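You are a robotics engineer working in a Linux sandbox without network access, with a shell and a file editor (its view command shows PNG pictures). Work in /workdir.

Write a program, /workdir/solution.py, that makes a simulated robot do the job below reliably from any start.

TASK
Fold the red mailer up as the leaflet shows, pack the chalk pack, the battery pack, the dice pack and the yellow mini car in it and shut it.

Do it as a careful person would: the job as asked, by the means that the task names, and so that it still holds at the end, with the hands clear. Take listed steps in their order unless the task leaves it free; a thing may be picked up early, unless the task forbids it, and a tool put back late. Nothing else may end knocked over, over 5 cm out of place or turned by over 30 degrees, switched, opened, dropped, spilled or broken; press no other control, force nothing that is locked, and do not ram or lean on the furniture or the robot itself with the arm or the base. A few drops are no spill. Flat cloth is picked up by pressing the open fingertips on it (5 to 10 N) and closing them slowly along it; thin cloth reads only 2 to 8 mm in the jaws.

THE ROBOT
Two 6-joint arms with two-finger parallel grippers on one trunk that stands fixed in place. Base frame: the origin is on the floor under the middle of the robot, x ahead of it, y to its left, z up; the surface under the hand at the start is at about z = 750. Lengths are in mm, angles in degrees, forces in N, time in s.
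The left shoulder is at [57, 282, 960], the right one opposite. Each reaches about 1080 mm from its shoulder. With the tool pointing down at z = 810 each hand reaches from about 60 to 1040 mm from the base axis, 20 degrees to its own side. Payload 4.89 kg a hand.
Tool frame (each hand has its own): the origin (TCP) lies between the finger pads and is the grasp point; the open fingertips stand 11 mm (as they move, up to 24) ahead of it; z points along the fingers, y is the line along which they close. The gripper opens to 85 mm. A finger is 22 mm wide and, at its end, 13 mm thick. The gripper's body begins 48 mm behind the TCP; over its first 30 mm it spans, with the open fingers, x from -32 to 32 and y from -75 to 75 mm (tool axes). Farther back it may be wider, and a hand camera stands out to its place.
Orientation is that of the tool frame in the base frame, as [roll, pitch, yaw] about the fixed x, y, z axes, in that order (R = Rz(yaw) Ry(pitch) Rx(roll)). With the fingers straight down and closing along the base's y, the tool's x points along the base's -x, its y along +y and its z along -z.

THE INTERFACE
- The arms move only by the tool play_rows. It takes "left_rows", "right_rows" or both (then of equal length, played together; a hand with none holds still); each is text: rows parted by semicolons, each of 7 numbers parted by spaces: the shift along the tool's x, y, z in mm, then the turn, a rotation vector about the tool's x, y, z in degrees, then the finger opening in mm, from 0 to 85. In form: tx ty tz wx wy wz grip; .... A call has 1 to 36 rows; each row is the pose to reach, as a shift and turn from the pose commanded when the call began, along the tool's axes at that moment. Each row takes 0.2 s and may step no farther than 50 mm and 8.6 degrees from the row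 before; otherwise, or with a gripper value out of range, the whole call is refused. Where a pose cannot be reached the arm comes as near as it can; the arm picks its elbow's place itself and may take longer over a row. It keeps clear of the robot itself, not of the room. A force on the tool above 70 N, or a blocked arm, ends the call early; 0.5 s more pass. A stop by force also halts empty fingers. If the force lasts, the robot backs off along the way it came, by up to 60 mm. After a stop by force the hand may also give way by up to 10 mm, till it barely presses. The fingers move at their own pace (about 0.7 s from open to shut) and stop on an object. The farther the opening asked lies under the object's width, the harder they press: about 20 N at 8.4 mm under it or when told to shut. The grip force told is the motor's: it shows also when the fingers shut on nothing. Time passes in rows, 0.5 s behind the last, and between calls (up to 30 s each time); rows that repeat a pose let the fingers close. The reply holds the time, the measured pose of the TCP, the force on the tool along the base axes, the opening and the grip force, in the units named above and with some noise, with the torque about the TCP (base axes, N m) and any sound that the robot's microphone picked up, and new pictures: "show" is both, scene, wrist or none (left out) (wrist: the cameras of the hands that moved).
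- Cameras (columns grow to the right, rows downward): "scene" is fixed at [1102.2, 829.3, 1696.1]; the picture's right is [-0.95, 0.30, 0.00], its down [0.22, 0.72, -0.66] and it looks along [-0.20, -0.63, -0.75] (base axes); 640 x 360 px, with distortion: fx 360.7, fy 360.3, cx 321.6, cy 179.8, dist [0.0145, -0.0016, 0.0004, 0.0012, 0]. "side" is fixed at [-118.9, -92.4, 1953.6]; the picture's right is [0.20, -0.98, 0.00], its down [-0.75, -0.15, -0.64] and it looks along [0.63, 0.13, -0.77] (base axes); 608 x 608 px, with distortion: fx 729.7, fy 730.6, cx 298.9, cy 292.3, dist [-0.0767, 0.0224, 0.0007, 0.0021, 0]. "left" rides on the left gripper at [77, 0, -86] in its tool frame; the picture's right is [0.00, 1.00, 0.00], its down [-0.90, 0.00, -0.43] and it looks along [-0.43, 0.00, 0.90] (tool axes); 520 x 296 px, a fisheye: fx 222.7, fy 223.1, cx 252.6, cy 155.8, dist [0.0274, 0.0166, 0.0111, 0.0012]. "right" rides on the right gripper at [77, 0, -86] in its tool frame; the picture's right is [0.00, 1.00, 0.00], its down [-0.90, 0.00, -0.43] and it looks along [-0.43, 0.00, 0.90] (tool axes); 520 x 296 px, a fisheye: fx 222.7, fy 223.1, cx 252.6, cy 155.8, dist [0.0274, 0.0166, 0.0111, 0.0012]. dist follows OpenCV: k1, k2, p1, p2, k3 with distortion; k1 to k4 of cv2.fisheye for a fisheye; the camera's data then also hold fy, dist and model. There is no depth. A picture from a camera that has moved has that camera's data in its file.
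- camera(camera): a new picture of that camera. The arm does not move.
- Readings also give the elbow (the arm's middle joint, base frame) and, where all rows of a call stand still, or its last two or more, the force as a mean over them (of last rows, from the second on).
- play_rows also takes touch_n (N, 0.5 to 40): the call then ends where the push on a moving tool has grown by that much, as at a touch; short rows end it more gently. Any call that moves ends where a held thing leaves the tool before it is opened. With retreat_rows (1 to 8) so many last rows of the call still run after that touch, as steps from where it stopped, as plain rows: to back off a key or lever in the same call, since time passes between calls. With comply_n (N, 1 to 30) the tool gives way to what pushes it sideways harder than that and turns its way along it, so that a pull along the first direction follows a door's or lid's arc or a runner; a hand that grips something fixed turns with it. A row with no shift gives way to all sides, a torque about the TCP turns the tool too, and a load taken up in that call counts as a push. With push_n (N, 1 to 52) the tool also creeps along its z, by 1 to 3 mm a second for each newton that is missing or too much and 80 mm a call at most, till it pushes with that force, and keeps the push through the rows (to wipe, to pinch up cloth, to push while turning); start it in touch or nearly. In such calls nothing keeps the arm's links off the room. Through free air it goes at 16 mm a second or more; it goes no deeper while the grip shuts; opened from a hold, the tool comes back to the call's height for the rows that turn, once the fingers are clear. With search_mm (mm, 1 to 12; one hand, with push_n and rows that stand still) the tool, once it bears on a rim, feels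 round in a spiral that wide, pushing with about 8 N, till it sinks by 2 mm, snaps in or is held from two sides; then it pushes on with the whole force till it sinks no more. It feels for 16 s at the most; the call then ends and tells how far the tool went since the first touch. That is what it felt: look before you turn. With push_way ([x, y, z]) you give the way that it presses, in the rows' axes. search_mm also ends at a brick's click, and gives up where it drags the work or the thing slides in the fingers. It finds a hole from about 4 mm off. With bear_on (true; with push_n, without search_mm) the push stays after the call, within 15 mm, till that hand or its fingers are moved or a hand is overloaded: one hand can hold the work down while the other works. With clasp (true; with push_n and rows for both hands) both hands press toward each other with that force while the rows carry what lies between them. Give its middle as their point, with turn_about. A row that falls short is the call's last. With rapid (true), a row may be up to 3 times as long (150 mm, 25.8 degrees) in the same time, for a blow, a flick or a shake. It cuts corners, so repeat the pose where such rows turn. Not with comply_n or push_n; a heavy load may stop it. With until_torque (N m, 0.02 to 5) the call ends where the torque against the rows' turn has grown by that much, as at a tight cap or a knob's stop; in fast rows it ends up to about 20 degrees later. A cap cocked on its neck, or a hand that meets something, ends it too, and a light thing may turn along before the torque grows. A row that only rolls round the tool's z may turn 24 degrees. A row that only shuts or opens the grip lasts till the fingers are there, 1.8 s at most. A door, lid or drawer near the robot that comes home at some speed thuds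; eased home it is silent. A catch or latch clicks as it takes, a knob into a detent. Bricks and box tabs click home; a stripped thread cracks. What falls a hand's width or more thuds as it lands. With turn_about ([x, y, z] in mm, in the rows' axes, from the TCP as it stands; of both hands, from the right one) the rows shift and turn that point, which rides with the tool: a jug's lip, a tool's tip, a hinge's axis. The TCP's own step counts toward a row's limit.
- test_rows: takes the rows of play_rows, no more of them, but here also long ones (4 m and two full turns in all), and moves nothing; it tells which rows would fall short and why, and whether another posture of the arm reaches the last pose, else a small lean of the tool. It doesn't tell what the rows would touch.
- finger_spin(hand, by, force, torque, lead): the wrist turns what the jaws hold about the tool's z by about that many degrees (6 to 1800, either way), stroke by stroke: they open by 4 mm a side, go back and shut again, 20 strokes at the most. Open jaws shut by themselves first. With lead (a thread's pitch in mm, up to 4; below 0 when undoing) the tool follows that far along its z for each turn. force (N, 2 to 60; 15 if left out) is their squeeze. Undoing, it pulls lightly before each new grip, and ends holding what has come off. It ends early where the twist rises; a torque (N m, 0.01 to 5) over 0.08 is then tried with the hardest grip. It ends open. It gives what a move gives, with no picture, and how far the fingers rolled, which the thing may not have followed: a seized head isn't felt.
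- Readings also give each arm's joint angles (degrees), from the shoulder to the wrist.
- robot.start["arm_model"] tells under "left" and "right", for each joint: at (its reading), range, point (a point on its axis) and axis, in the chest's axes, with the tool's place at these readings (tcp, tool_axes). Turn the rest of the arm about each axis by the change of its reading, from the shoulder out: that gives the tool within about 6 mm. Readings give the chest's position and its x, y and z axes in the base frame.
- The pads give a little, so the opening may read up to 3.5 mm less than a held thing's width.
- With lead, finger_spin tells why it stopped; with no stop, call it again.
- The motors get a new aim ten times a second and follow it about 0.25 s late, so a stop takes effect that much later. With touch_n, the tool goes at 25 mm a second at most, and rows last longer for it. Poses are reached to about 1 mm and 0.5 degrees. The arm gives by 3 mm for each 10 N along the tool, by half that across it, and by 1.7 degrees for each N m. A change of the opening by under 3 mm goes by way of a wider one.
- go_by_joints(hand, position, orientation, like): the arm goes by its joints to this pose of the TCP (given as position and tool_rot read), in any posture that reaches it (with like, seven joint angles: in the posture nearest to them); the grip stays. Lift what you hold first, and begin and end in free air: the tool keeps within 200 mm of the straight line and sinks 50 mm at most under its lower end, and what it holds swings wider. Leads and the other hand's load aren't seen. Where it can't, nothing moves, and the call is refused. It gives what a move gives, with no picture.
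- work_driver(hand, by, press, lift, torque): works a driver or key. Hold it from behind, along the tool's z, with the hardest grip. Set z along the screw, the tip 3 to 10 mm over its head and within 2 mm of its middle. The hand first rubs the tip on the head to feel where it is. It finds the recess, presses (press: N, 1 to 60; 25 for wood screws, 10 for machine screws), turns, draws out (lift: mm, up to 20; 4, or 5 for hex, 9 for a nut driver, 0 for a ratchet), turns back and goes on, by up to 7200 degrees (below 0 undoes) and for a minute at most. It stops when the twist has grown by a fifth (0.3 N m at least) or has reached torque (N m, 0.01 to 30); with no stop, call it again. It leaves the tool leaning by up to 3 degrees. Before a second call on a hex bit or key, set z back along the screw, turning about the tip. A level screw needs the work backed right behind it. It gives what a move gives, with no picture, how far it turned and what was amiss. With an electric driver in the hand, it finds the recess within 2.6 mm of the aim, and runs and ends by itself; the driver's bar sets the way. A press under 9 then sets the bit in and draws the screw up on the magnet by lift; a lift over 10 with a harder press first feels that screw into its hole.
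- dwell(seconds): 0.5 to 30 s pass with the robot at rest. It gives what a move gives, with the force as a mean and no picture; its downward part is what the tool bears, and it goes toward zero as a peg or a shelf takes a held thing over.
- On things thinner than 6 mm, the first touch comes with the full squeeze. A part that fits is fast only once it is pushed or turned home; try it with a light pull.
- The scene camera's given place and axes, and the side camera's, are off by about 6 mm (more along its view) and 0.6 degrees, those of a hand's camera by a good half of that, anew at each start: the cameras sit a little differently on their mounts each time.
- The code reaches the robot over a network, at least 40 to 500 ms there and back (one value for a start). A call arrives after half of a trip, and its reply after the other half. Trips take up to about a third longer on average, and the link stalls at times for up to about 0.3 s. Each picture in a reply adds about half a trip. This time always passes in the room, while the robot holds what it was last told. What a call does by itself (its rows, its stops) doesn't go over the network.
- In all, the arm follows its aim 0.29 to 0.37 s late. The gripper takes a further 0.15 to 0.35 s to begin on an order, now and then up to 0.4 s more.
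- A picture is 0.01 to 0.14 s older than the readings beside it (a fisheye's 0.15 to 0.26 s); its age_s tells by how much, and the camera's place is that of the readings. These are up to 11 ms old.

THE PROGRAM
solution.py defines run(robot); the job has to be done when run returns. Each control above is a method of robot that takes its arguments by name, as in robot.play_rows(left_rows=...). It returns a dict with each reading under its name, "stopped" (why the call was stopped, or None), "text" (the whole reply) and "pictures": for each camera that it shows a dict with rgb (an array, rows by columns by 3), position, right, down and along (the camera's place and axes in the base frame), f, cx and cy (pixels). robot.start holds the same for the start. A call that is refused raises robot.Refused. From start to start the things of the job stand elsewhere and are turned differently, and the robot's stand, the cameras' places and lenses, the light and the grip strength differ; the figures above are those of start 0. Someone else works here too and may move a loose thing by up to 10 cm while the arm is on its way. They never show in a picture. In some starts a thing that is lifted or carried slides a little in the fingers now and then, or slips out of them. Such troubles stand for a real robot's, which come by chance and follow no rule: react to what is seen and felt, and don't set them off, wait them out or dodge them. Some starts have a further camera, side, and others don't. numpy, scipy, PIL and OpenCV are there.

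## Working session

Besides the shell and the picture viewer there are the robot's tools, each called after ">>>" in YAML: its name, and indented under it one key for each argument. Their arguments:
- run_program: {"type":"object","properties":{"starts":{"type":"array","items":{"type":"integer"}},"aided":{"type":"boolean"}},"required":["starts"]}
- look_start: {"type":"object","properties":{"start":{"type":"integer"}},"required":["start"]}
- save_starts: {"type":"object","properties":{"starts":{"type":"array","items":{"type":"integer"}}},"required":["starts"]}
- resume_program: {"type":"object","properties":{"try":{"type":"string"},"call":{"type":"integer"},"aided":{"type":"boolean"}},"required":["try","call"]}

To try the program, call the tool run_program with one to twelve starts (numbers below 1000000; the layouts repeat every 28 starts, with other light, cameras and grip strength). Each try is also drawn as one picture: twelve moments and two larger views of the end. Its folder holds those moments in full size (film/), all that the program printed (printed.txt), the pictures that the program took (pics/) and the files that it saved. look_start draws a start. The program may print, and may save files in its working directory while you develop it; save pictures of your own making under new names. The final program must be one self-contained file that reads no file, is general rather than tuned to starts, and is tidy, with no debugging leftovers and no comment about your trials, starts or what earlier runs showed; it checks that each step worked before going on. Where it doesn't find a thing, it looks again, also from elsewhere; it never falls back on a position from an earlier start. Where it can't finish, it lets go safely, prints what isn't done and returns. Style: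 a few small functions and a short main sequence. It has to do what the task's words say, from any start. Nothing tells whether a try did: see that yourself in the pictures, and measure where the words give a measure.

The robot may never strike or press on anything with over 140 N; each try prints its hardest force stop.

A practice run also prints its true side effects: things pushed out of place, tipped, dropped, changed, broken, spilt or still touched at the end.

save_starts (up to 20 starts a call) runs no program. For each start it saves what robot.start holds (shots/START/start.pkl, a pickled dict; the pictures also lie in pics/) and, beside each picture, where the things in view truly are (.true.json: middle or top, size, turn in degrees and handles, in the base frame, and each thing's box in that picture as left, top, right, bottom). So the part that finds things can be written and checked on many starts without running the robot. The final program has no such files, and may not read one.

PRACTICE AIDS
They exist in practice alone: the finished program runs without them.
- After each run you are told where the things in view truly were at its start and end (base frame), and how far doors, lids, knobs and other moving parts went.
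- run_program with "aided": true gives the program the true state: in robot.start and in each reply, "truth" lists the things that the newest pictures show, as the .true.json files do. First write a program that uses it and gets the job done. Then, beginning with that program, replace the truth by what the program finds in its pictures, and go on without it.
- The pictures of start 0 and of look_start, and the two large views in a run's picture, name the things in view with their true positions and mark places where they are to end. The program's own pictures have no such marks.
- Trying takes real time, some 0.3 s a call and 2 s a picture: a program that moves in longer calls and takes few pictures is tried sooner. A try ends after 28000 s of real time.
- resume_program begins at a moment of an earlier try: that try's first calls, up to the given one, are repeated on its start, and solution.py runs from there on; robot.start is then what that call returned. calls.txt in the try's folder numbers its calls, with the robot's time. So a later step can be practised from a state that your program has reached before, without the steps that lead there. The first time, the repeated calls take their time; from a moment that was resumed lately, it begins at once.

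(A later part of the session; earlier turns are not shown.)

```bash
cd /workdir/src; sed -n 1,60p 10_geometry.py; cat mk.sh
```

```text
"""Fold the red mailer, pack the four goods in it and shut it.

One hand pins the mailer to the table while the other works on a crease.  Before each step the mailer is
measured in the pictures and the step is rehearsed against a model of the arms and the room; where it
would not fit, the mailer is first slid to a better place.  Units are mm, degrees, N and s.
"""
import contextlib
import itertools
import re
from collections import namedtuple

import cv2
import numpy as np
from scipy import ndimage, sparse
from scipy.spatial import ConvexHull, cKDTree
from scipy.spatial.transform import Rotation

X, Y, Z = np.eye(3)
TABLE = 750.0
HANDS = ("left", "right")
CAMERAS = ("scene", *HANDS)
OTHER = {"left": "right", "right": "left"}
BOTH = (1, -1)


class Trouble(Exception):
    """A step did not go as it should."""


# ---------------------------------------------------------------- geometry

def sin(degrees):
    return np.sin(np.radians(degrees))


def cos(degrees):
    return np.cos(np.radians(degrees))


def atan(y, x):
    return np.degrees(np.arctan2(y, x))


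def wrap(degrees):
    return (degrees + 180) % 360 - 180


def vec(*parts):
    return np.array(parts, float)


def norm(v):
    return np.linalg.norm(v, axis=-1)


def unit(v):
    return v / norm(v)[..., None]


def dot(a, b):
#!/bin/bash
cd /workdir/src; cat [1-9]*.py "$@" > ../solution.py; python3 -m py_compile ../solution.py && echo ok $(wc -l < ../solution.py)
```

```bash
cd /workdir/src; cat mk.sh; ./mk.sh; cd ..; wc solution.py; python -m py_compile solution.py && echo ok; grep -n "open(\|pickle\|truth\|dev" solution.py | head -20; diff -r src src_063
```

```text
#!/bin/bash
cd /workdir/src; cat [1-9]*.py "$@" > ../solution.py; python3 -m py_compile ../solution.py && echo ok $(wc -l < ../solution.py)
ok 2026
 2026 11953 94257 solution.py
ok
diff -r src/80_job.py src_063/80_job.py
23c23
<         if not holder.can_follow([rig.mailer.frame @ pose.shifted(-Z * 25) for pose in way.pin]):
---
>         if not holder.can_follow([rig.mailer.frame @ pose for pose in way.pin]):
```

```bash
cd /workdir/src; grep -n "def shifted" -A6 *.py; sed -n 1,60p 80_job.py; grep -n "def can_follow" -A25 *.py
```

```text
10_geometry.py:94:    def shifted(self, by):
10_geometry.py-95-        return Pose(self.p + by, self.R, self.grip)
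10_geometry.py-96-
10_geometry.py-97-    def backed(self, distance):
10_geometry.py-98-        return self.shifted(-distance * self.R[:, 2])
10_geometry.py-99-
10_geometry.py-100-    def opened(self, grip):

# ---------------------------------------------------------------- the steps

class Step:
    """A step of the job: the ways to do it, the angles that it should leave and the least that will do.

    The spare is by how much the angles may fall short of that after several tries.
    """

    def __init__(self, title, ways, result=(), least=(), spare=0):
        self.title, self.ways, self.result, self.least, self.spare = title, ways, dict(result), dict(least), spare
        self.errands = []

    def done(self, rig, tries):
        return all(rig.mailer.angles[name] >= angle - self.spare * (tries > 2) for name, angle in self.least.items())

    def attempt(self, rig, way):
        """Pin the mailer down with one hand and do the work with the other."""
        worker, holder = rig.hands[way.hand], rig.hands[OTHER[way.hand]]
        make_room(rig, holder.name, [rig.mailer.frame @ pose for pose in way.pin])
        holder.travel(way.pin[0])
        holder.look()
        if not holder.can_follow([rig.mailer.frame @ pose.shifted(-Z * 25) for pose in way.pin]):
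            go_to_first(rig, worker.name, parks(worker.name))
        try:
            holder.require(not holder.move(*way.pin[1:], touch_n=15), "something is in the way of the holding hand")
            holder.arrive(way.pin[-1])
            holder.bear_down(40)
            way.work(worker, rig.mailer)
        except Trouble:
            worker.back_out()
            raise
        finally:
            holder.ease_off()
            holder.arrive(*way.pin[-2::-1])


class Feeling(Step):
    """A step whose result is hard to see, so that it also has to have felt right."""

    felt = False

    def done(self, rig, tries):
        return self.felt and super().done(rig, tries)

    def attempt(self, rig, way):
        super().attempt(rig, way)
        self.felt = True


class Pressing(Feeling):
    """A step for one hand alone."""

    def attempt(self, rig, way):
        hand = rig.hands[way.hand]
        make_room(rig, hand.name, [rig.mailer.frame @ pose for pose in rehearse(way.work, rig.mailer)[0]])
        try:
            way.work(hand, rig.mailer)
        except Trouble:
            hand.back_out()
40_robot.py:59:    def can_follow(self, path):
40_robot.py-60-        """Whether the robot itself finds the path clear of its body and of the other arm."""
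40_robot.py-61-        return "would meet" not in self.rig.robot.test_rows(**self.one_call(path)[1])["text"]
40_robot.py-62-
40_robot.py-63-    def play(self, rows, laden=False, **options):
40_robot.py-64-        """Play rows in the base frame, in as many calls as it takes.  Tells whether a touch ended them.
40_robot.py-65-
40_robot.py-66-        Card that slides off a finger counts with the robot as a thing lost, which matters only to a laden hand.
40_robot.py-67-        """
40_robot.py-68-        while rows:
40_robot.py-69-            count, text = self.one_call(rows)
40_robot.py-70-            reply = self.rig.call("play_rows", **text, **options)
40_robot.py-71-            self.aim, stopped, short = rows[count - 1], reply["stopped"], "out of reach" in reply["text"]
40_robot.py-72-            if stopped or short or "push_n" in options:
40_robot.py-73-                self.take_stock()
40_robot.py-74-            if stopped and "held thing left" in stopped and not laden:
40_robot.py-75-                done = int(re.search(r"row (\d+)", stopped).group(1))
40_robot.py-76-                rows = between([self.aim, rows[done - 1]]) + rows[done:]
40_robot.py-77-            elif stopped and "touch_n" in options:
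40_robot.py-78-                return True
40_robot.py-79-            elif stopped:
40_robot.py-80-                raise Trouble(f"the {self.name} arm was stopped: {stopped}")
40_robot.py-81-            else:
40_robot.py-82-                self.require(not short or norm(self.aim.p - rows[count - 1].p) < 6, f"the {self.name} hand fell short")
40_robot.py-83-                rows = rows[count:]
40_robot.py-84-        return False
--
dev.py:80:def can_follow(self, path):
dev.py-81-    ok = _can(self, path)
dev.py-82-    if not ok: log('  veto', self.name, 'c%d' % NCALL[0])
dev.py-83-    return ok
dev.py-84-Hand.can_follow = can_follow
dev.py-85-_run = run
dev.py-86-def run(robot):
dev.py-87-    try: _run(robot)
dev.py-88-    except Exception: log(traceback.format_exc()); print('CRASH')
dev.py-89-    import resource; log('END cpu %.0f mem %.0f' % (resource.getrusage(0).ru_utime, resource.getrusage(0).ru_maxrss / 1e3))
```

>>> run_program:
  starts: [300,301,302,303,304,305,306,307,308,309,310,311]
  aided: false

```text
start 300: the program ran to its end; ended at 1406 s after 743 calls; force stops 0; side effects: none; picture: runs/064_start300/film.png
truly, at the start (base frame, mm): red mailer middle [729.0, 109.0, 751.0], turned -137.0 degrees; chalk pack middle [465.0, -259.0, 767.0], turned -102.0 degrees; red mailer inside top [732.0, 106.0, 753.0], turned -137.0 degrees; battery pack middle [535.0, -269.0, 767.0], turned -95.0 degrees; dice pack middle [604.0, -279.0, 768.0], turned -89.0 degrees; yellow mini car middle [396.0, -248.0, 769.0], turned -105.0 degrees; goods board middle [500.0, -264.0, 754.0], turned -99.0 degrees; red mailer front wall middle [671.0, 172.0, 751.0], turned to -0.0 degrees (shut 90.0, open 0.0); red mailer right front ear middle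 [580.0, 86.0, 751.0], turned to -0.0 degrees (shut 90.0, open 0.0); red mailer right outer wall middle [632.0, 18.0, 751.0], turned to -0.0 degrees (shut 90.0, open 0.0); red mailer right wall top middle [608.0, -4.0, 751.0], turned to 0.0 degrees (shut 90.0, open 0.0); red mailer left front ear middle [764.0, 256.0, 751.0], turned to -0.0 degrees (shut 90.0, open 0.0); red mailer right inner wall middle [584.0, -26.0, 751.0], turned to 0.0 degrees (shut 90.0, open 0.0); red mailer back wall middle [788.0, 45.0, 751.0], turned to -0.0 degrees (shut 90.0, open 0.0); red mailer left outer wall middle [827.0, 199.0, 751.0], turned to -0.0 degrees (shut 90.0, open 0.0); red mailer right back ear middle [695.0, -38.0, 751.0], turned to 0.0 degrees (shut 90.0, open 0.0)
truly, at the end (base frame, mm): red mailer middle [621.0, -54.0, 751.0], turned -101.0 degrees; chalk pack middle [633.0, 4.0, 761.0], turned 169.0 degrees; red mailer inside top [625.0, -54.0, 753.0], turned -101.0 degrees; battery pack middle [630.0, -28.0, 761.0], turned 169.0 degrees; dice pack middle [623.0, -53.0, 762.0], turned 169.0 degrees; yellow mini car middle [620.0, -95.0, 763.0], turned 170.0 degrees; red mailer right wall top middle [602.0, -152.0, 810.0], turned to 91.7 degrees (shut 90.0, open 0.0); red mailer left wall top middle [639.0, 45.0, 810.0], turned to 92.5 degrees (shut 90.0, open 0.0); red mailer right front ear middle [571.0, -146.0, 780.0], turned to 89.5 degrees (shut 90.0, open 0.0); red mailer right lid wing middle [605.0, -141.0, 787.0], turned to 98.1 degrees (shut 90.0, open 0.0); red mailer left front ear middle [608.0, 51.0, 780.0], turned to 89.5 degrees (shut 90.0, open 0.0); red mailer right outer wall middle [602.0, -155.0, 781.0], turned to 89.5 degrees (shut 90.0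, open 0.0); red mailer right inner wall middle [603.0, -148.0, 781.0], turned to 87.6 degrees (shut 90.0, open 0.0); red mailer left lid wing middle [637.0, 33.0, 787.0], turned to 100.2 degrees (shut 90.0, open 0.0); red mailer lid middle [621.0, -54.0, 808.0], turned to 91.1 degrees (shut 90.0, open 0.0); red mailer left outer wall middle [640.0, 48.0, 781.0], turned to 89.5 degrees (shut 90.0, open 0.0)
truly, parts that move: red mailer front wall turns from 90 (shut) to 0 (open) degrees: -0 at the start, -0 to 157.8 on the way, 89 at the end; red mailer right front ear turns from 90 (shut) to 0 (open) degrees: -0 at the start, -68.4 to 155.1 on the way, 89.5 at the end; red mailer right outer wall turns from 90 (shut) to 0 (open) degrees: -0 at the start, -0 to 90.4 on the way, 89.5 at the end; red mailer right wall top turns from 90 (shut) to 0 (open) degrees: 0 at the start, -0.3 to 98.4 on the way, 91.7 at the end; red mailer left front ear turns from 90 (shut) to 0 (open) degrees: -0 at the start, -68.4 to 155.3 on the way, 89.5 at the end; red mailer right inner wall turns from 90 (shut) to 0 (open) degrees: 0 at the start, -0.2 to 109.3 on the way, 87.6 at the end; red mailer back wall turns from 90 (shut) to 0 (open) degrees: -0 at the start, -0 to 158.4 on the way, 91.3 at the end; red mailer left outer wall turns from 90 (shut) to 0 (open) degrees: -0 at the start, -0 to 90.4 on the way, 89.5 at the end
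The mailer is folded, packed and shut.

start 301: the program ran to its end; ended at 1531 s after 859 calls; force stops 0; side effects: none; picture: runs/064_start301/film.png
truly, at the start (base frame, mm): red mailer middle [688.0, 191.0, 751.0], turned -161.0 degrees; chalk pack middle [544.0, -105.0, 767.0], turned -151.0 degrees; red mailer inside top [689.0, 188.0, 753.0], turned -161.0 degrees; battery pack middle [582.0, -164.0, 767.0], turned -144.0 degrees; dice pack middle [619.0, -223.0, 768.0], turned -138.0 degrees; yellow mini car middle [506.0, -46.0, 769.0], turned -153.0 degrees; red mailer front wall middle [660.0, 272.0, 751.0], turned to 0.0 degrees (shut 90.0, open 0.0); red mailer left front ear middle [778.0, 312.0, 751.0], turned to -0.0 degrees (shut 90.0, open 0.0); red mailer left outer wall middle [814.0, 235.0, 751.0], turned to -0.0 degrees (shut 90.0, open 0.0); red mailer left wall top middle [845.0, 246.0, 751.0], turned to 0.0 degrees (shut 90.0, open 0.0); goods board middle [563.0, -134.0, 754.0], turned -147.0 degrees; red mailer left inner wall middle [875.0, 256.0, 751.0], turned to 0.0 degrees (shut 90.0, open 0.0); red mailer right front ear middle [542.0, 230.0, 751.0], turned to -0.0 degrees (shut 90.0, open 0.0); red mailer back wall middle [716.0, 110.0, 751.0], turned to -0.0 degrees (shut 90.0, open 0.0); red mailer left back ear middle [834.0, 152.0, 751.0], turned to 0.0 degrees (shut 90.0, open 0.0); red mailer right outer wall middle [562.0, 148.0, 751.0], turned to -0.0 degrees (shut 90.0, open 0.0)
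truly, at the end (base frame, mm): red mailer middle [595.0, 183.0, 751.0], turned -103.0 degrees; chalk pack middle [611.0, 239.0, 761.0], turned 167.0 degrees; red mailer inside top [599.0, 182.0, 753.0], turned -103.0 degrees; battery pack middle [605.0, 208.0, 761.0], turned 167.0 degrees; dice pack middle [601.0, 182.0, 762.0], turned 167.0 degrees; yellow mini car middle [593.0, 141.0, 763.0], turned 167.0 degrees; red mailer right wall top middle [573.0, 85.0, 811.0], turned to 88.5 degrees (shut 90.0, open 0.0); red mailer left wall top middle [617.0, 281.0, 810.0], turned to 91.7 degrees (shut 90.0, open 0.0); red mailer right lid wing middle [575.0, 96.0, 787.0], turned to 97.4 degrees (shut 90.0, open 0.0); red mailer right outer wall middle [572.0, 82.0, 781.0], turned to 89.5 degrees (shut 90.0, open 0.0); red mailer right front ear middle [541.0, 93.0, 780.0], turned to 89.5 degrees (shut 90.0, open 0.0); red mailer right inner wall middle [573.0, 89.0, 782.0], turned to 90.8 degrees (shut 90.0, open 0.0); red mailer lid middle [595.0, 183.0, 808.0], turned to 91.2 degrees (shut 90.0, open 0.0); red mailer right back ear middle [603.0, 79.0, 779.0], turned to 89.5 degrees (shut 90.0, open 0.0); red mailer front wall middle [540.0, 196.0, 781.0], turned to 89.1 degrees (shut 90.0, open 0.0); red mailer tuck flap middle [543.0, 195.0, 780.0], turned to 88.4 degrees (shut 90.0, open 0.0)
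truly, parts that move: red mailer front wall turns from 90 (shut) to 0 (open) degrees: 0 at the start, 0 to 158.4 on the way, 89.1 at the end; red mailer left front ear turns from 90 (shut) to 0 (open) degrees: -0 at the start, -70.2 to 152.1 on the way, 89.5 at the end; red mailer left outer wall turns from 90 (shut) to 0 (open) degrees: -0 at the start, -0.1 to 90.4 on the way, 89.5 at the end; red mailer left wall top turns from 90 (shut) to 0 (open) degrees: 0 at the start, -0.1 to 98.5 on the way, 91.7 at the end; red mailer left inner wall turns from 90 (shut) to 0 (open) degrees: 0 at the start, -0.1 to 109.5 on the way, 87.6 at the end; red mailer right front ear turns from 90 (shut) to 0 (open) degrees: -0 at the start, -70.2 to 152.4 on the way, 89.5 at the end; red mailer back wall turns from 90 (shut) to 0 (open) degrees: -0 at the start, -0 to 158.8 on the way, 91.2 at the end; red mailer left back ear turns from 90 (shut) to 0 (open) degrees: 0 at the start, -40.6 to 151 on the way, 89.5 at the end
pack the chalk pack: the left hand fell short
pack the battery pack: the left hand fell short
The mailer is folded, packed and shut.

start 302: the program ran to its end; ended at 1556 s after 753 calls; force stops 0; side effects: none; picture: runs/064_start302/film.png
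truly, at the start (base frame, mm): red mailer middle [708.0, 74.0, 751.0], turned -134.0 degrees; chalk pack middle [609.0, -260.0, 767.0], turned -159.0 degrees; red mailer inside top [711.0, 71.0, 753.0], turned -134.0 degrees; battery pack middle [638.0, -323.0, 767.0], turned -152.0 degrees; dice pack middle [667.0, -387.0, 768.0], turned -146.0 degrees; yellow mini car middle [580.0, -196.0, 769.0], turned -162.0 degrees; red mailer right front ear middle [561.0, 42.0, 751.0], turned to -0.0 degrees (shut 90.0, open 0.0); goods board middle [623.0, -292.0, 754.0], turned -156.0 degrees; red mailer front wall middle [646.0, 133.0, 751.0], turned to 0.0 degrees (shut 90.0, open 0.0); red mailer right outer wall middle [617.0, -23.0, 751.0], turned to -0.0 degrees (shut 90.0, open 0.0); red mailer right wall top middle [594.0, -46.0, 751.0], turned to 0.0 degrees (shut 90.0, open 0.0); red mailer right inner wall middle [572.0, -70.0, 751.0], turned to 0.0 degrees (shut 90.0, open 0.0); red mailer left front ear middle [733.0, 223.0, 751.0], turned to -0.0 degrees (shut 90.0, open 0.0); red mailer right back ear middle [684.0, -75.0, 751.0], turned to 0.0 degrees (shut 90.0, open 0.0); red mailer back wall middle [771.0, 15.0, 751.0], turned to -0.0 degrees (shut 90.0, open 0.0); red mailer left outer wall middle [800.0, 170.0, 751.0], turned to -0.0 degrees (shut 90.0, open 0.0)
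truly, at the end (base frame, mm): red mailer middle [636.0, 77.0, 751.0], turned -76.0 degrees; chalk pack middle [627.0, 135.0, 761.0], turned -166.0 degrees; red mailer inside top [640.0, 78.0, 753.0], turned -76.0 degrees; battery pack middle [633.0, 104.0, 761.0], turned -166.0 degrees; dice pack middle [638.0, 79.0, 762.0], turned -166.0 degrees; yellow mini car middle [650.0, 40.0, 763.0], turned -166.0 degrees; red mailer left wall top middle [611.0, 174.0, 810.0], turned to 93.1 degrees (shut 90.0, open 0.0); red mailer right wall top middle [660.0, -20.0, 810.0], turned to 91.1 degrees (shut 90.0, open 0.0); red mailer left front ear middle [580.0, 166.0, 780.0], turned to 89.5 degrees (shut 90.0, open 0.0); red mailer left lid wing middle [614.0, 164.0, 787.0], turned to 96.5 degrees (shut 90.0, open 0.0); red mailer right front ear middle [629.0, -28.0, 780.0], turned to 89.5 degrees (shut 90.0, open 0.0); red mailer left outer wall middle [610.0, 177.0, 781.0], turned to 89.5 degrees (shut 90.0, open 0.0); red mailer lid middle [636.0, 77.0, 808.0], turned to 91.2 degrees (shut 90.0, open 0.0); red mailer left inner wall middle [612.0, 170.0, 781.0], turned to 86.2 degrees (shut 90.0, open 0.0); red mailer right lid wing middle [658.0, -10.0, 787.0], turned to 95.1 degrees (shut 90.0, open 0.0); red mailer right outer wall middle [661.0, -23.0, 781.0], turned to 89.5 degrees (shut 90.0, open 0.0)
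truly, parts that move: red mailer right front ear turns from 90 (shut) to 0 (open) degrees: -0 at the start, -68 to 156.9 on the way, 89.5 at the end; red mailer front wall turns from 90 (shut) to 0 (open) degrees: 0 at the start, 0 to 157.6 on the way, 89.1 at the end; red mailer right outer wall turns from 90 (shut) to 0 (open) degrees: -0 at the start, -0 to 90.5 on the way, 89.5 at the end; red mailer right wall top turns from 90 (shut) to 0 (open) degrees: 0 at the start, 0 to 98.1 on the way, 91.1 at the end; red mailer right inner wall turns from 90 (shut) to 0 (open) degrees: 0 at the start, 0 to 109.4 on the way, 88.2 at the end; red mailer left front ear turns from 90 (shut) to 0 (open) degrees: -0 at the start, -68 to 152.5 on the way, 89.5 at the end; red mailer right back ear turns from 90 (shut) to 0 (open) degrees: 0 at the start, -63.5 to 146.8 on the way, 89.4 at the end; red mailer back wall turns from 90 (shut) to 0 (open) degrees: -0 at the start, -0 to 156.3 on the way, 91.3 at the end
The mailer is folded, packed and shut.

start 303: the program ran to its end; ended at 1553 s after 870 calls; force stops 0; side effects: none; picture: runs/064_start303/film.png
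truly, at the start (base frame, mm): red mailer middle [760.0, 352.0, 751.0], turned -149.0 degrees; chalk pack middle [403.0, 24.0, 767.0], turned -63.0 degrees; red mailer inside top [762.0, 348.0, 753.0], turned -149.0 degrees; battery pack middle [464.0, 60.0, 767.0], turned -56.0 degrees; dice pack middle [524.0, 95.0, 768.0], turned -50.0 degrees; yellow mini car middle [343.0, -11.0, 769.0], turned -66.0 degrees; red mailer right front ear middle [610.0, 360.0, 751.0], turned to -0.0 degrees (shut 90.0, open 0.0); red mailer right inner wall middle [590.0, 250.0, 751.0], turned to 0.0 degrees (shut 90.0, open 0.0); red mailer right wall top middle [618.0, 267.0, 751.0], turned to 0.0 degrees (shut 90.0, open 0.0); red mailer right outer wall middle [646.0, 283.0, 751.0], turned to -0.0 degrees (shut 90.0, open 0.0); red mailer front wall middle [716.0, 425.0, 751.0], turned to 0.0 degrees (shut 90.0, open 0.0); goods board middle [433.0, 42.0, 754.0], turned -60.0 degrees; red mailer right back ear middle [696.0, 215.0, 751.0], turned to 0.0 degrees (shut 90.0, open 0.0); red mailer back wall middle [804.0, 278.0, 751.0], turned to -0.0 degrees (shut 90.0, open 0.0); red mailer right lid wing middle [750.0, 146.0, 751.0], turned to 0.0 degrees (shut 90.0, open 0.0); red mailer left front ear middle [824.0, 488.0, 751.0], turned to -0.0 degrees (shut 90.0, open 0.0)
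truly, at the end (base frame, mm): red mailer middle [669.0, 264.0, 751.0], turned -71.0 degrees; chalk pack middle [654.0, 322.0, 761.0], turned 19.0 degrees; red mailer inside top [673.0, 266.0, 753.0], turned -71.0 degrees; battery pack middle [666.0, 292.0, 761.0], turned 19.0 degrees; dice pack middle [671.0, 266.0, 762.0], turned 19.0 degrees; yellow mini car middle [691.0, 228.0, 763.0], turned 19.0 degrees; red mailer left wall top middle [636.0, 359.0, 810.0], turned to 91.4 degrees (shut 90.0, open 0.0); red mailer right wall top middle [702.0, 170.0, 810.0], turned to 94.8 degrees (shut 90.0, open 0.0); red mailer left front ear middle [606.0, 348.0, 780.0], turned to 89.5 degrees (shut 90.0, open 0.0); red mailer right front ear middle [672.0, 159.0, 780.0], turned to 89.5 degrees (shut 90.0, open 0.0); red mailer left lid wing middle [641.0, 348.0, 787.0], turned to 100.6 degrees (shut 90.0, open 0.0); red mailer lid middle [670.0, 264.0, 808.0], turned to 91.2 degrees (shut 90.0, open 0.0); red mailer right lid wing middle [699.0, 181.0, 787.0], turned to 98.3 degrees (shut 90.0, open 0.0); red mailer left outer wall middle [635.0, 362.0, 781.0], turned to 89.5 degrees (shut 90.0, open 0.0); red mailer left inner wall middle [637.0, 355.0, 781.0], turned to 87.9 degrees (shut 90.0, open 0.0); red mailer right outer wall middle [703.0, 167.0, 781.0], turned to 89.6 degrees (shut 90.0, open 0.0)
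truly, parts that move: red mailer right front ear turns from 90 (shut) to 0 (open) degrees: -0 at the start, -68.3 to 154.4 on the way, 89.5 at the end; red mailer right inner wall turns from 90 (shut) to 0 (open) degrees: 0 at the start, 0 to 109.3 on the way, 84.7 at the end; red mailer right wall top turns from 90 (shut) to 0 (open) degrees: 0 at the start, 0 to 98.3 on the way, 94.8 at the end; red mailer right outer wall turns from 90 (shut) to 0 (open) degrees: -0 at the start, -0.1 to 90.4 on the way, 89.6 at the end; red mailer front wall turns from 90 (shut) to 0 (open) degrees: 0 at the start, 0 to 157.8 on the way, 89.1 at the end; red mailer right back ear turns from 90 (shut) to 0 (open) degrees: 0 at the start, -40.5 to 144.4 on the way, 89.5 at the end; red mailer back wall turns from 90 (shut) to 0 (open) degrees: -0 at the start, -0 to 158.7 on the way, 91.2 at the end; red mailer right lid wing turns from 90 (shut) to 0 (open) degrees: 0 at the start, 0 to 164.1 on the way, 98.3 at the end
fold the back wall: the right hand fell short
The mailer is folded, packed and shut.

start 304: the program ran to its end; ended at 1484 s after 767 calls; force stops 0; side effects: none; picture: runs/064_start304/film.png
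truly, at the start (base frame, mm): red mailer middle [736.0, 209.0, 751.0], turned -154.0 degrees; chalk pack middle [556.0, -171.0, 767.0], turned 109.0 degrees; red mailer inside top [738.0, 206.0, 753.0], turned -154.0 degrees; battery pack middle [491.0, -197.0, 767.0], turned 115.0 degrees; dice pack middle [426.0, -224.0, 768.0], turned 122.0 degrees; yellow mini car middle [620.0, -144.0, 769.0], turned 106.0 degrees; red mailer right inner wall middle [557.0, 124.0, 751.0], turned to 0.0 degrees (shut 90.0, open 0.0); red mailer right front ear middle [587.0, 232.0, 751.0], turned to -0.0 degrees (shut 90.0, open 0.0); red mailer right wall top middle [586.0, 138.0, 751.0], turned to 0.0 degrees (shut 90.0, open 0.0); red mailer right outer wall middle [616.0, 152.0, 751.0], turned to -0.0 degrees (shut 90.0, open 0.0); goods board middle [523.0, -184.0, 754.0], turned 112.0 degrees; red mailer right back ear middle [660.0, 79.0, 751.0], turned to 0.0 degrees (shut 90.0, open 0.0); red mailer front wall middle [699.0, 287.0, 751.0], turned to 0.0 degrees (shut 90.0, open 0.0); red mailer back wall middle [773.0, 132.0, 751.0], turned to -0.0 degrees (shut 90.0, open 0.0); red mailer right lid wing middle [707.0, 6.0, 751.0], turned to 0.0 degrees (shut 90.0, open 0.0); red mailer lid middle [810.0, 56.0, 751.0], turned to -0.0 degrees (shut 90.0, open 0.0)
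truly, at the end (base frame, mm): red mailer middle [668.0, 66.0, 751.0], turned -66.0 degrees; chalk pack middle [646.0, 120.0, 761.0], turned -156.0 degrees; red mailer inside top [671.0, 67.0, 753.0], turned -66.0 degrees; battery pack middle [661.0, 92.0, 761.0], turned -156.0 degrees; dice pack middle [671.0, 68.0, 762.0], turned -156.0 degrees; yellow mini car middle [690.0, 30.0, 763.0], turned -156.0 degrees; red mailer left wall top middle [627.0, 157.0, 810.0], turned to 93.1 degrees (shut 90.0, open 0.0); red mailer right wall top middle [708.0, -26.0, 811.0], turned to 90.3 degrees (shut 90.0, open 0.0); red mailer left lid wing middle [631.0, 150.0, 787.0], turned to 90.4 degrees (shut 90.0, open 0.0); red mailer left front ear middle [598.0, 144.0, 780.0], turned to 89.5 degrees (shut 90.0, open 0.0); red mailer left outer wall middle [626.0, 160.0, 781.0], turned to 89.5 degrees (shut 90.0, open 0.0); red mailer left inner wall middle [628.0, 154.0, 781.0], turned to 86.2 degrees (shut 90.0, open 0.0); red mailer lid middle [668.0, 66.0, 808.0], turned to 91.1 degrees (shut 90.0, open 0.0); red mailer front wall middle [615.0, 42.0, 781.0], turned to 89.0 degrees (shut 90.0, open 0.0); red mailer right front ear middle [679.0, -39.0, 780.0], turned to 89.5 degrees (shut 90.0, open 0.0); red mailer tuck flap middle [618.0, 44.0, 780.0], turned to 88.4 degrees (shut 90.0, open 0.0)
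truly, parts that move: red mailer right inner wall turns from 90 (shut) to 0 (open) degrees: 0 at the start, 0 to 109.1 on the way, 89 at the end; red mailer right front ear turns from 90 (shut) to 0 (open) degrees: -0 at the start, -67 to 156.7 on the way, 89.5 at the end; red mailer right wall top turns from 90 (shut) to 0 (open) degrees: 0 at the start, 0 to 98.5 on the way, 90.3 at the end; red mailer right outer wall turns from 90 (shut) to 0 (open) degrees: -0 at the start, -0.1 to 90.5 on the way, 89.5 at the end; red mailer right back ear turns from 90 (shut) to 0 (open) degrees: 0 at the start, -70.7 to 151.8 on the way, 89.4 at the end; red mailer front wall turns from 90 (shut) to 0 (open) degrees: 0 at the start, 0 to 157.4 on the way, 89 at the end; red mailer back wall turns from 90 (shut) to 0 (open) degrees: -0 at the start, -0 to 158.5 on the way, 91.3 at the end; red mailer right lid wing turns from 90 (shut) to 0 (open) degrees: 0 at the start, 0 to 162.1 on the way, 97 at the end
The mailer is folded, packed and shut.

start 305: the program ran to its end; ended at 1696 s after 846 calls; force stops 0; side effects: none; picture: runs/064_start305/film.png
truly, at the start (base frame, mm): red mailer middle [799.0, 218.0, 751.0], turned -150.0 degrees; chalk pack middle [730.0, -209.0, 767.0], turned 177.0 degrees; red mailer inside top [801.0, 215.0, 753.0], turned -150.0 degrees; battery pack middle [731.0, -279.0, 767.0], turned -177.0 degrees; dice pack middle [731.0, -349.0, 768.0], turned -170.0 degrees; yellow mini car middle [730.0, -139.0, 769.0], turned 174.0 degrees; goods board middle [731.0, -244.0, 754.0], turned -180.0 degrees; red mailer right front ear middle [649.0, 230.0, 751.0], turned to -0.0 degrees (shut 90.0, open 0.0);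 red mailer right wall top middle [655.0, 136.0, 751.0], turned to 0.0 degrees (shut 90.0, open 0.0); red mailer right inner wall middle [627.0, 120.0, 751.0], turned to 0.0 degrees (shut 90.0, open 0.0); red mailer right outer wall middle [683.0, 153.0, 751.0], turned to -0.0 degrees (shut 90.0, open 0.0); red mailer right back ear middle [732.0, 83.0, 751.0], turned to 0.0 degrees (shut 90.0, open 0.0); red mailer front wall middle [756.0, 293.0, 751.0], turned to 0.0 degrees (shut 90.0, open 0.0); red mailer back wall middle [842.0, 144.0, 751.0], turned to -0.0 degrees (shut 90.0, open 0.0); red mailer right lid wing middle [785.0, 13.0, 751.0], turned to 0.0 degrees (shut 90.0, open 0.0); red mailer lid middle [883.0, 70.0, 751.0], turned to -0.0 degrees (shut 90.0, open 0.0)
truly, at the end (base frame, mm): red mailer middle [625.0, 21.0, 751.0], turned -69.0 degrees; chalk pack middle [607.0, 76.0, 761.0], turned -159.0 degrees; red mailer inside top [629.0, 22.0, 753.0], turned -69.0 degrees; battery pack middle [619.0, 46.0, 761.0], turned -159.0 degrees; dice pack middle [628.0, 22.0, 762.0], turned -159.0 degrees; yellow mini car middle [645.0, -14.0, 763.0], turned -159.0 degrees; red mailer left wall top middle [590.0, 114.0, 810.0], turned to 91.8 degrees (shut 90.0, open 0.0); red mailer right wall top middle [661.0, -73.0, 811.0], turned to 90.1 degrees (shut 90.0, open 0.0); red mailer left lid wing middle [594.0, 103.0, 787.0], turned to 100.4 degrees (shut 90.0, open 0.0); red mailer left front ear middle [560.0, 103.0, 780.0], turned to 89.5 degrees (shut 90.0, open 0.0); red mailer left outer wall middle [588.0, 117.0, 781.0], turned to 89.5 degrees (shut 90.0, open 0.0); red mailer left inner wall middle [591.0, 111.0, 781.0], turned to 87.5 degrees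 (shut 90.0, open 0.0); red mailer lid middle [625.0, 21.0, 808.0], turned to 91.1 degrees (shut 90.0, open 0.0); red mailer left back ear middle [618.0, 125.0, 779.0], turned to 89.5 degrees (shut 90.0, open 0.0); red mailer right front ear middle [631.0, -84.0, 780.0], turned to 89.5 degrees (shut 90.0, open 0.0); red mailer front wall middle [572.0, 0.0, 781.0], turned to 89.1 degrees (shut 90.0, open 0.0)
truly, parts that move: red mailer right front ear turns from 90 (shut) to 0 (open) degrees: -0 at the start, -67.7 to 153.3 on the way, 89.5 at the end; red mailer right wall top turns from 90 (shut) to 0 (open) degrees: 0 at the start, -0.1 to 98.4 on the way, 90.1 at the end; red mailer right inner wall turns from 90 (shut) to 0 (open) degrees: 0 at the start, 0 to 109.1 on the way, 89.1 at the end; red mailer right outer wall turns from 90 (shut) to 0 (open) degrees: -0 at the start, -0.1 to 90.4 on the way, 89.5 at the end; red mailer right back ear turns from 90 (shut) to 0 (open) degrees: 0 at the start, -42.2 to 149.3 on the way, 89.5 at the end; red mailer front wall turns from 90 (shut) to 0 (open) degrees: 0 at the start, 0 to 157.6 on the way, 89.1 at the end; red mailer back wall turns from 90 (shut) to 0 (open) degrees: -0 at the start, -0 to 159.6 on the way, 91.3 at the end; red mailer right lid wing turns from 90 (shut) to 0 (open) degrees: 0 at the start, 0 to 166 on the way, 99.4 at the end
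fold the front wall: no clear way for the left hand
The mailer is folded, packed and shut.

start 306: the program ran to its end; ended at 1391 s after 803 calls; force stops 1, the hardest at 70 N; side effects: none; picture: runs/064_start306/film.png
truly, at the start (base frame, mm): red mailer middle [743.0, 236.0, 751.0], turned -121.0 degrees; chalk pack middle [624.0, -155.0, 767.0], turned 131.0 degrees; red mailer inside top [747.0, 234.0, 753.0], turned -121.0 degrees; battery pack middle [573.0, -203.0, 767.0], turned 137.0 degrees; dice pack middle [522.0, -252.0, 768.0], turned 143.0 degrees; yellow mini car middle [674.0, -107.0, 769.0], turned 128.0 degrees; red mailer right front ear middle [606.0, 173.0, 751.0], turned to -0.0 degrees (shut 90.0, open 0.0); red mailer right outer wall middle [675.0, 122.0, 751.0], turned to -0.0 degrees (shut 90.0, open 0.0); red mailer right wall top middle [658.0, 94.0, 751.0], turned to 0.0 degrees (shut 90.0, open 0.0); red mailer front wall middle [670.0, 280.0, 751.0], turned to 0.0 degrees (shut 90.0, open 0.0); red mailer right inner wall middle [641.0, 66.0, 751.0], turned to 0.0 degrees (shut 90.0, open 0.0); goods board middle [598.0, -179.0, 754.0], turned 134.0 degrees; red mailer right back ear middle [751.0, 85.0, 751.0], turned to 0.0 degrees (shut 90.0, open 0.0); red mailer left front ear middle [735.0, 387.0, 751.0], turned to -0.0 degrees (shut 90.0, open 0.0); red mailer back wall middle [817.0, 192.0, 751.0], turned to -0.0 degrees (shut 90.0, open 0.0); red mailer left outer wall middle [812.0, 350.0, 751.0], turned to -0.0 degrees (shut 90.0, open 0.0)
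truly, at the end (base frame, mm): red mailer middle [660.0, 110.0, 751.0], turned -65.0 degrees; chalk pack middle [636.0, 167.0, 761.0], turned -155.0 degrees; red mailer inside top [664.0, 112.0, 753.0], turned -65.0 degrees; battery pack middle [651.0, 139.0, 761.0], turned -155.0 degrees; dice pack middle [662.0, 116.0, 762.0], turned -155.0 degrees; yellow mini car middle [683.0, 75.0, 763.0], turned 25.0 degrees; red mailer left wall top middle [617.0, 201.0, 810.0], turned to 91.9 degrees (shut 90.0, open 0.0); red mailer right wall top middle [702.0, 19.0, 810.0], turned to 93.7 degrees (shut 90.0, open 0.0); red mailer left front ear middle [588.0, 187.0, 780.0], turned to 89.5 degrees (shut 90.0, open 0.0); red mailer left lid wing middle [622.0, 191.0, 787.0], turned to 96.4 degrees (shut 90.0, open 0.0); red mailer left outer wall middle [616.0, 204.0, 781.0], turned to 89.5 degrees (shut 90.0, open 0.0); red mailer left inner wall middle [619.0, 197.0, 781.0], turned to 87.5 degrees (shut 90.0, open 0.0); red mailer lid middle [660.0, 110.0, 808.0], turned to 91.1 degrees (shut 90.0, open 0.0); red mailer right front ear middle [673.0, 6.0, 780.0], turned to 89.5 degrees (shut 90.0, open 0.0); red mailer front wall middle [608.0, 86.0, 781.0], turned to 89.0 degrees (shut 90.0, open 0.0); red mailer left back ear middle [645.0, 214.0, 779.0], turned to 89.5 degrees (shut 90.0, open 0.0)
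truly, parts that move: red mailer right front ear turns from 90 (shut) to 0 (open) degrees: -0 at the start, -68.6 to 154.1 on the way, 89.5 at the end; red mailer right outer wall turns from 90 (shut) to 0 (open) degrees: -0 at the start, -0.1 to 90.4 on the way, 89.6 at the end; red mailer right wall top turns from 90 (shut) to 0 (open) degrees: 0 at the start, -0.1 to 98.7 on the way, 93.7 at the end; red mailer front wall turns from 90 (shut) to 0 (open) degrees: 0 at the start, 0 to 157.9 on the way, 89 at the end; red mailer right inner wall turns from 90 (shut) to 0 (open) degrees: 0 at the start, -0.1 to 108.9 on the way, 85.6 at the end; red mailer right back ear turns from 90 (shut) to 0 (open) degrees: 0 at the start, -70.8 to 145.3 on the way, 89.5 at the end; red mailer left front ear turns from 90 (shut) to 0 (open) degrees: -0 at the start, -68.6 to 153.8 on the way, 89.5 at the end; red mailer back wall turns from 90 (shut) to 0 (open) degrees: -0 at the start, -0 to 158.6 on the way, 91.3 at the end
raise the front wall: the left arm was stopped: stopped in row 5 (right hand): the force on the tool passed its limit at 70 N (the readings are from after the stop); the commanded pose is now the measured one
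The mailer is folded, packed and shut.

start 307: the program ran to its end; ended at 1331 s after 763 calls; force stops 0; side effects: none; picture: runs/064_start307/film.png
truly, at the start (base frame, mm): red mailer middle [769.0, 239.0, 751.0], turned -146.0 degrees; chalk pack middle [554.0, -166.0, 767.0], turned -8.0 degrees; red mailer inside top [771.0, 236.0, 753.0], turned -146.0 degrees; battery pack middle [560.0, -96.0, 767.0], turned -2.0 degrees; dice pack middle [567.0, -26.0, 768.0], turned 4.0 degrees; yellow mini car middle [548.0, -235.0, 769.0], turned -11.0 degrees; goods board middle [557.0, -131.0, 754.0], turned -5.0 degrees; red mailer front wall middle [721.0, 310.0, 751.0], turned to 0.0 degrees (shut 90.0, open 0.0); red mailer right front ear middle [618.0, 240.0, 751.0], turned to -0.0 degrees (shut 90.0, open 0.0); red mailer left front ear middle [826.0, 379.0, 751.0], turned to -0.0 degrees (shut 90.0, open 0.0); red mailer right outer wall middle [659.0, 165.0, 751.0], turned to -0.0 degrees (shut 90.0, open 0.0); red mailer left outer wall middle [880.0, 313.0, 751.0], turned to -0.0 degrees (shut 90.0, open 0.0); red mailer right wall top middle [631.0, 147.0, 751.0], turned to 0.0 degrees (shut 90.0, open 0.0); red mailer left wall top middle [907.0, 331.0, 751.0], turned to 0.0 degrees (shut 90.0, open 0.0); red mailer right inner wall middle [604.0, 129.0, 751.0], turned to 0.0 degrees (shut 90.0, open 0.0); red mailer back wall middle [817.0, 167.0, 751.0], turned to -0.0 degrees (shut 90.0, open 0.0)
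truly, at the end (base frame, mm): red mailer middle [656.0, 145.0, 751.0], turned -80.0 degrees; chalk pack middle [648.0, 204.0, 761.0], turned 9.0 degrees; red mailer inside top [660.0, 146.0, 753.0], turned -80.0 degrees; battery pack middle [655.0, 173.0, 761.0], turned 9.0 degrees; dice pack middle [659.0, 148.0, 762.0], turned 9.0 degrees; yellow mini car middle [670.0, 106.0, 763.0], turned 10.0 degrees; red mailer left wall top middle [638.0, 244.0, 811.0], turned to 89.9 degrees (shut 90.0, open 0.0); red mailer right wall top middle [674.0, 46.0, 810.0], turned to 93.2 degrees (shut 90.0, open 0.0); red mailer left front ear middle [607.0, 238.0, 780.0], turned to 89.5 degrees (shut 90.0, open 0.0); red mailer right front ear middle [643.0, 41.0, 780.0], turned to 89.5 degrees (shut 90.0, open 0.0); red mailer left lid wing middle [641.0, 233.0, 787.0], turned to 97.1 degrees (shut 90.0, open 0.0); red mailer right lid wing middle [673.0, 57.0, 787.0], turned to 96.6 degrees (shut 90.0, open 0.0); red mailer lid middle [657.0, 145.0, 808.0], turned to 91.2 degrees (shut 90.0, open 0.0); red mailer left outer wall middle [638.0, 247.0, 781.0], turned to 89.5 degrees (shut 90.0, open 0.0); red mailer left inner wall middle [639.0, 240.0, 782.0], turned to 89.4 degrees (shut 90.0, open 0.0); red mailer right outer wall middle [675.0, 43.0, 781.0], turned to 89.5 degrees (shut 90.0, open 0.0)
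truly, parts that move: red mailer front wall turns from 90 (shut) to 0 (open) degrees: 0 at the start, 0 to 158.5 on the way, 89.1 at the end; red mailer right front ear turns from 90 (shut) to 0 (open) degrees: -0 at the start, -70.4 to 151.6 on the way, 89.5 at the end; red mailer left front ear turns from 90 (shut) to 0 (open) degrees: -0 at the start, -70.4 to 151.4 on the way, 89.5 at the end; red mailer right outer wall turns from 90 (shut) to 0 (open) degrees: -0 at the start, -0 to 90.5 on the way, 89.5 at the end; red mailer left outer wall turns from 90 (shut) to 0 (open) degrees: -0 at the start, -0.1 to 90.4 on the way, 89.5 at the end; red mailer right wall top turns from 90 (shut) to 0 (open) degrees: 0 at the start, 0 to 98.5 on the way, 93.2 at the end; red mailer left wall top turns from 90 (shut) to 0 (open) degrees: 0 at the start, 0 to 98.4 on the way, 89.9 at the end; red mailer right inner wall turns from 90 (shut) to 0 (open) degrees: 0 at the start, 0 to 108.7 on the way, 86.1 at the end
The mailer is folded, packed and shut.

start 308: the program ran to its end; ended at 1649 s after 846 calls; force stops 0; side effects: none; picture: runs/064_start308/film.png
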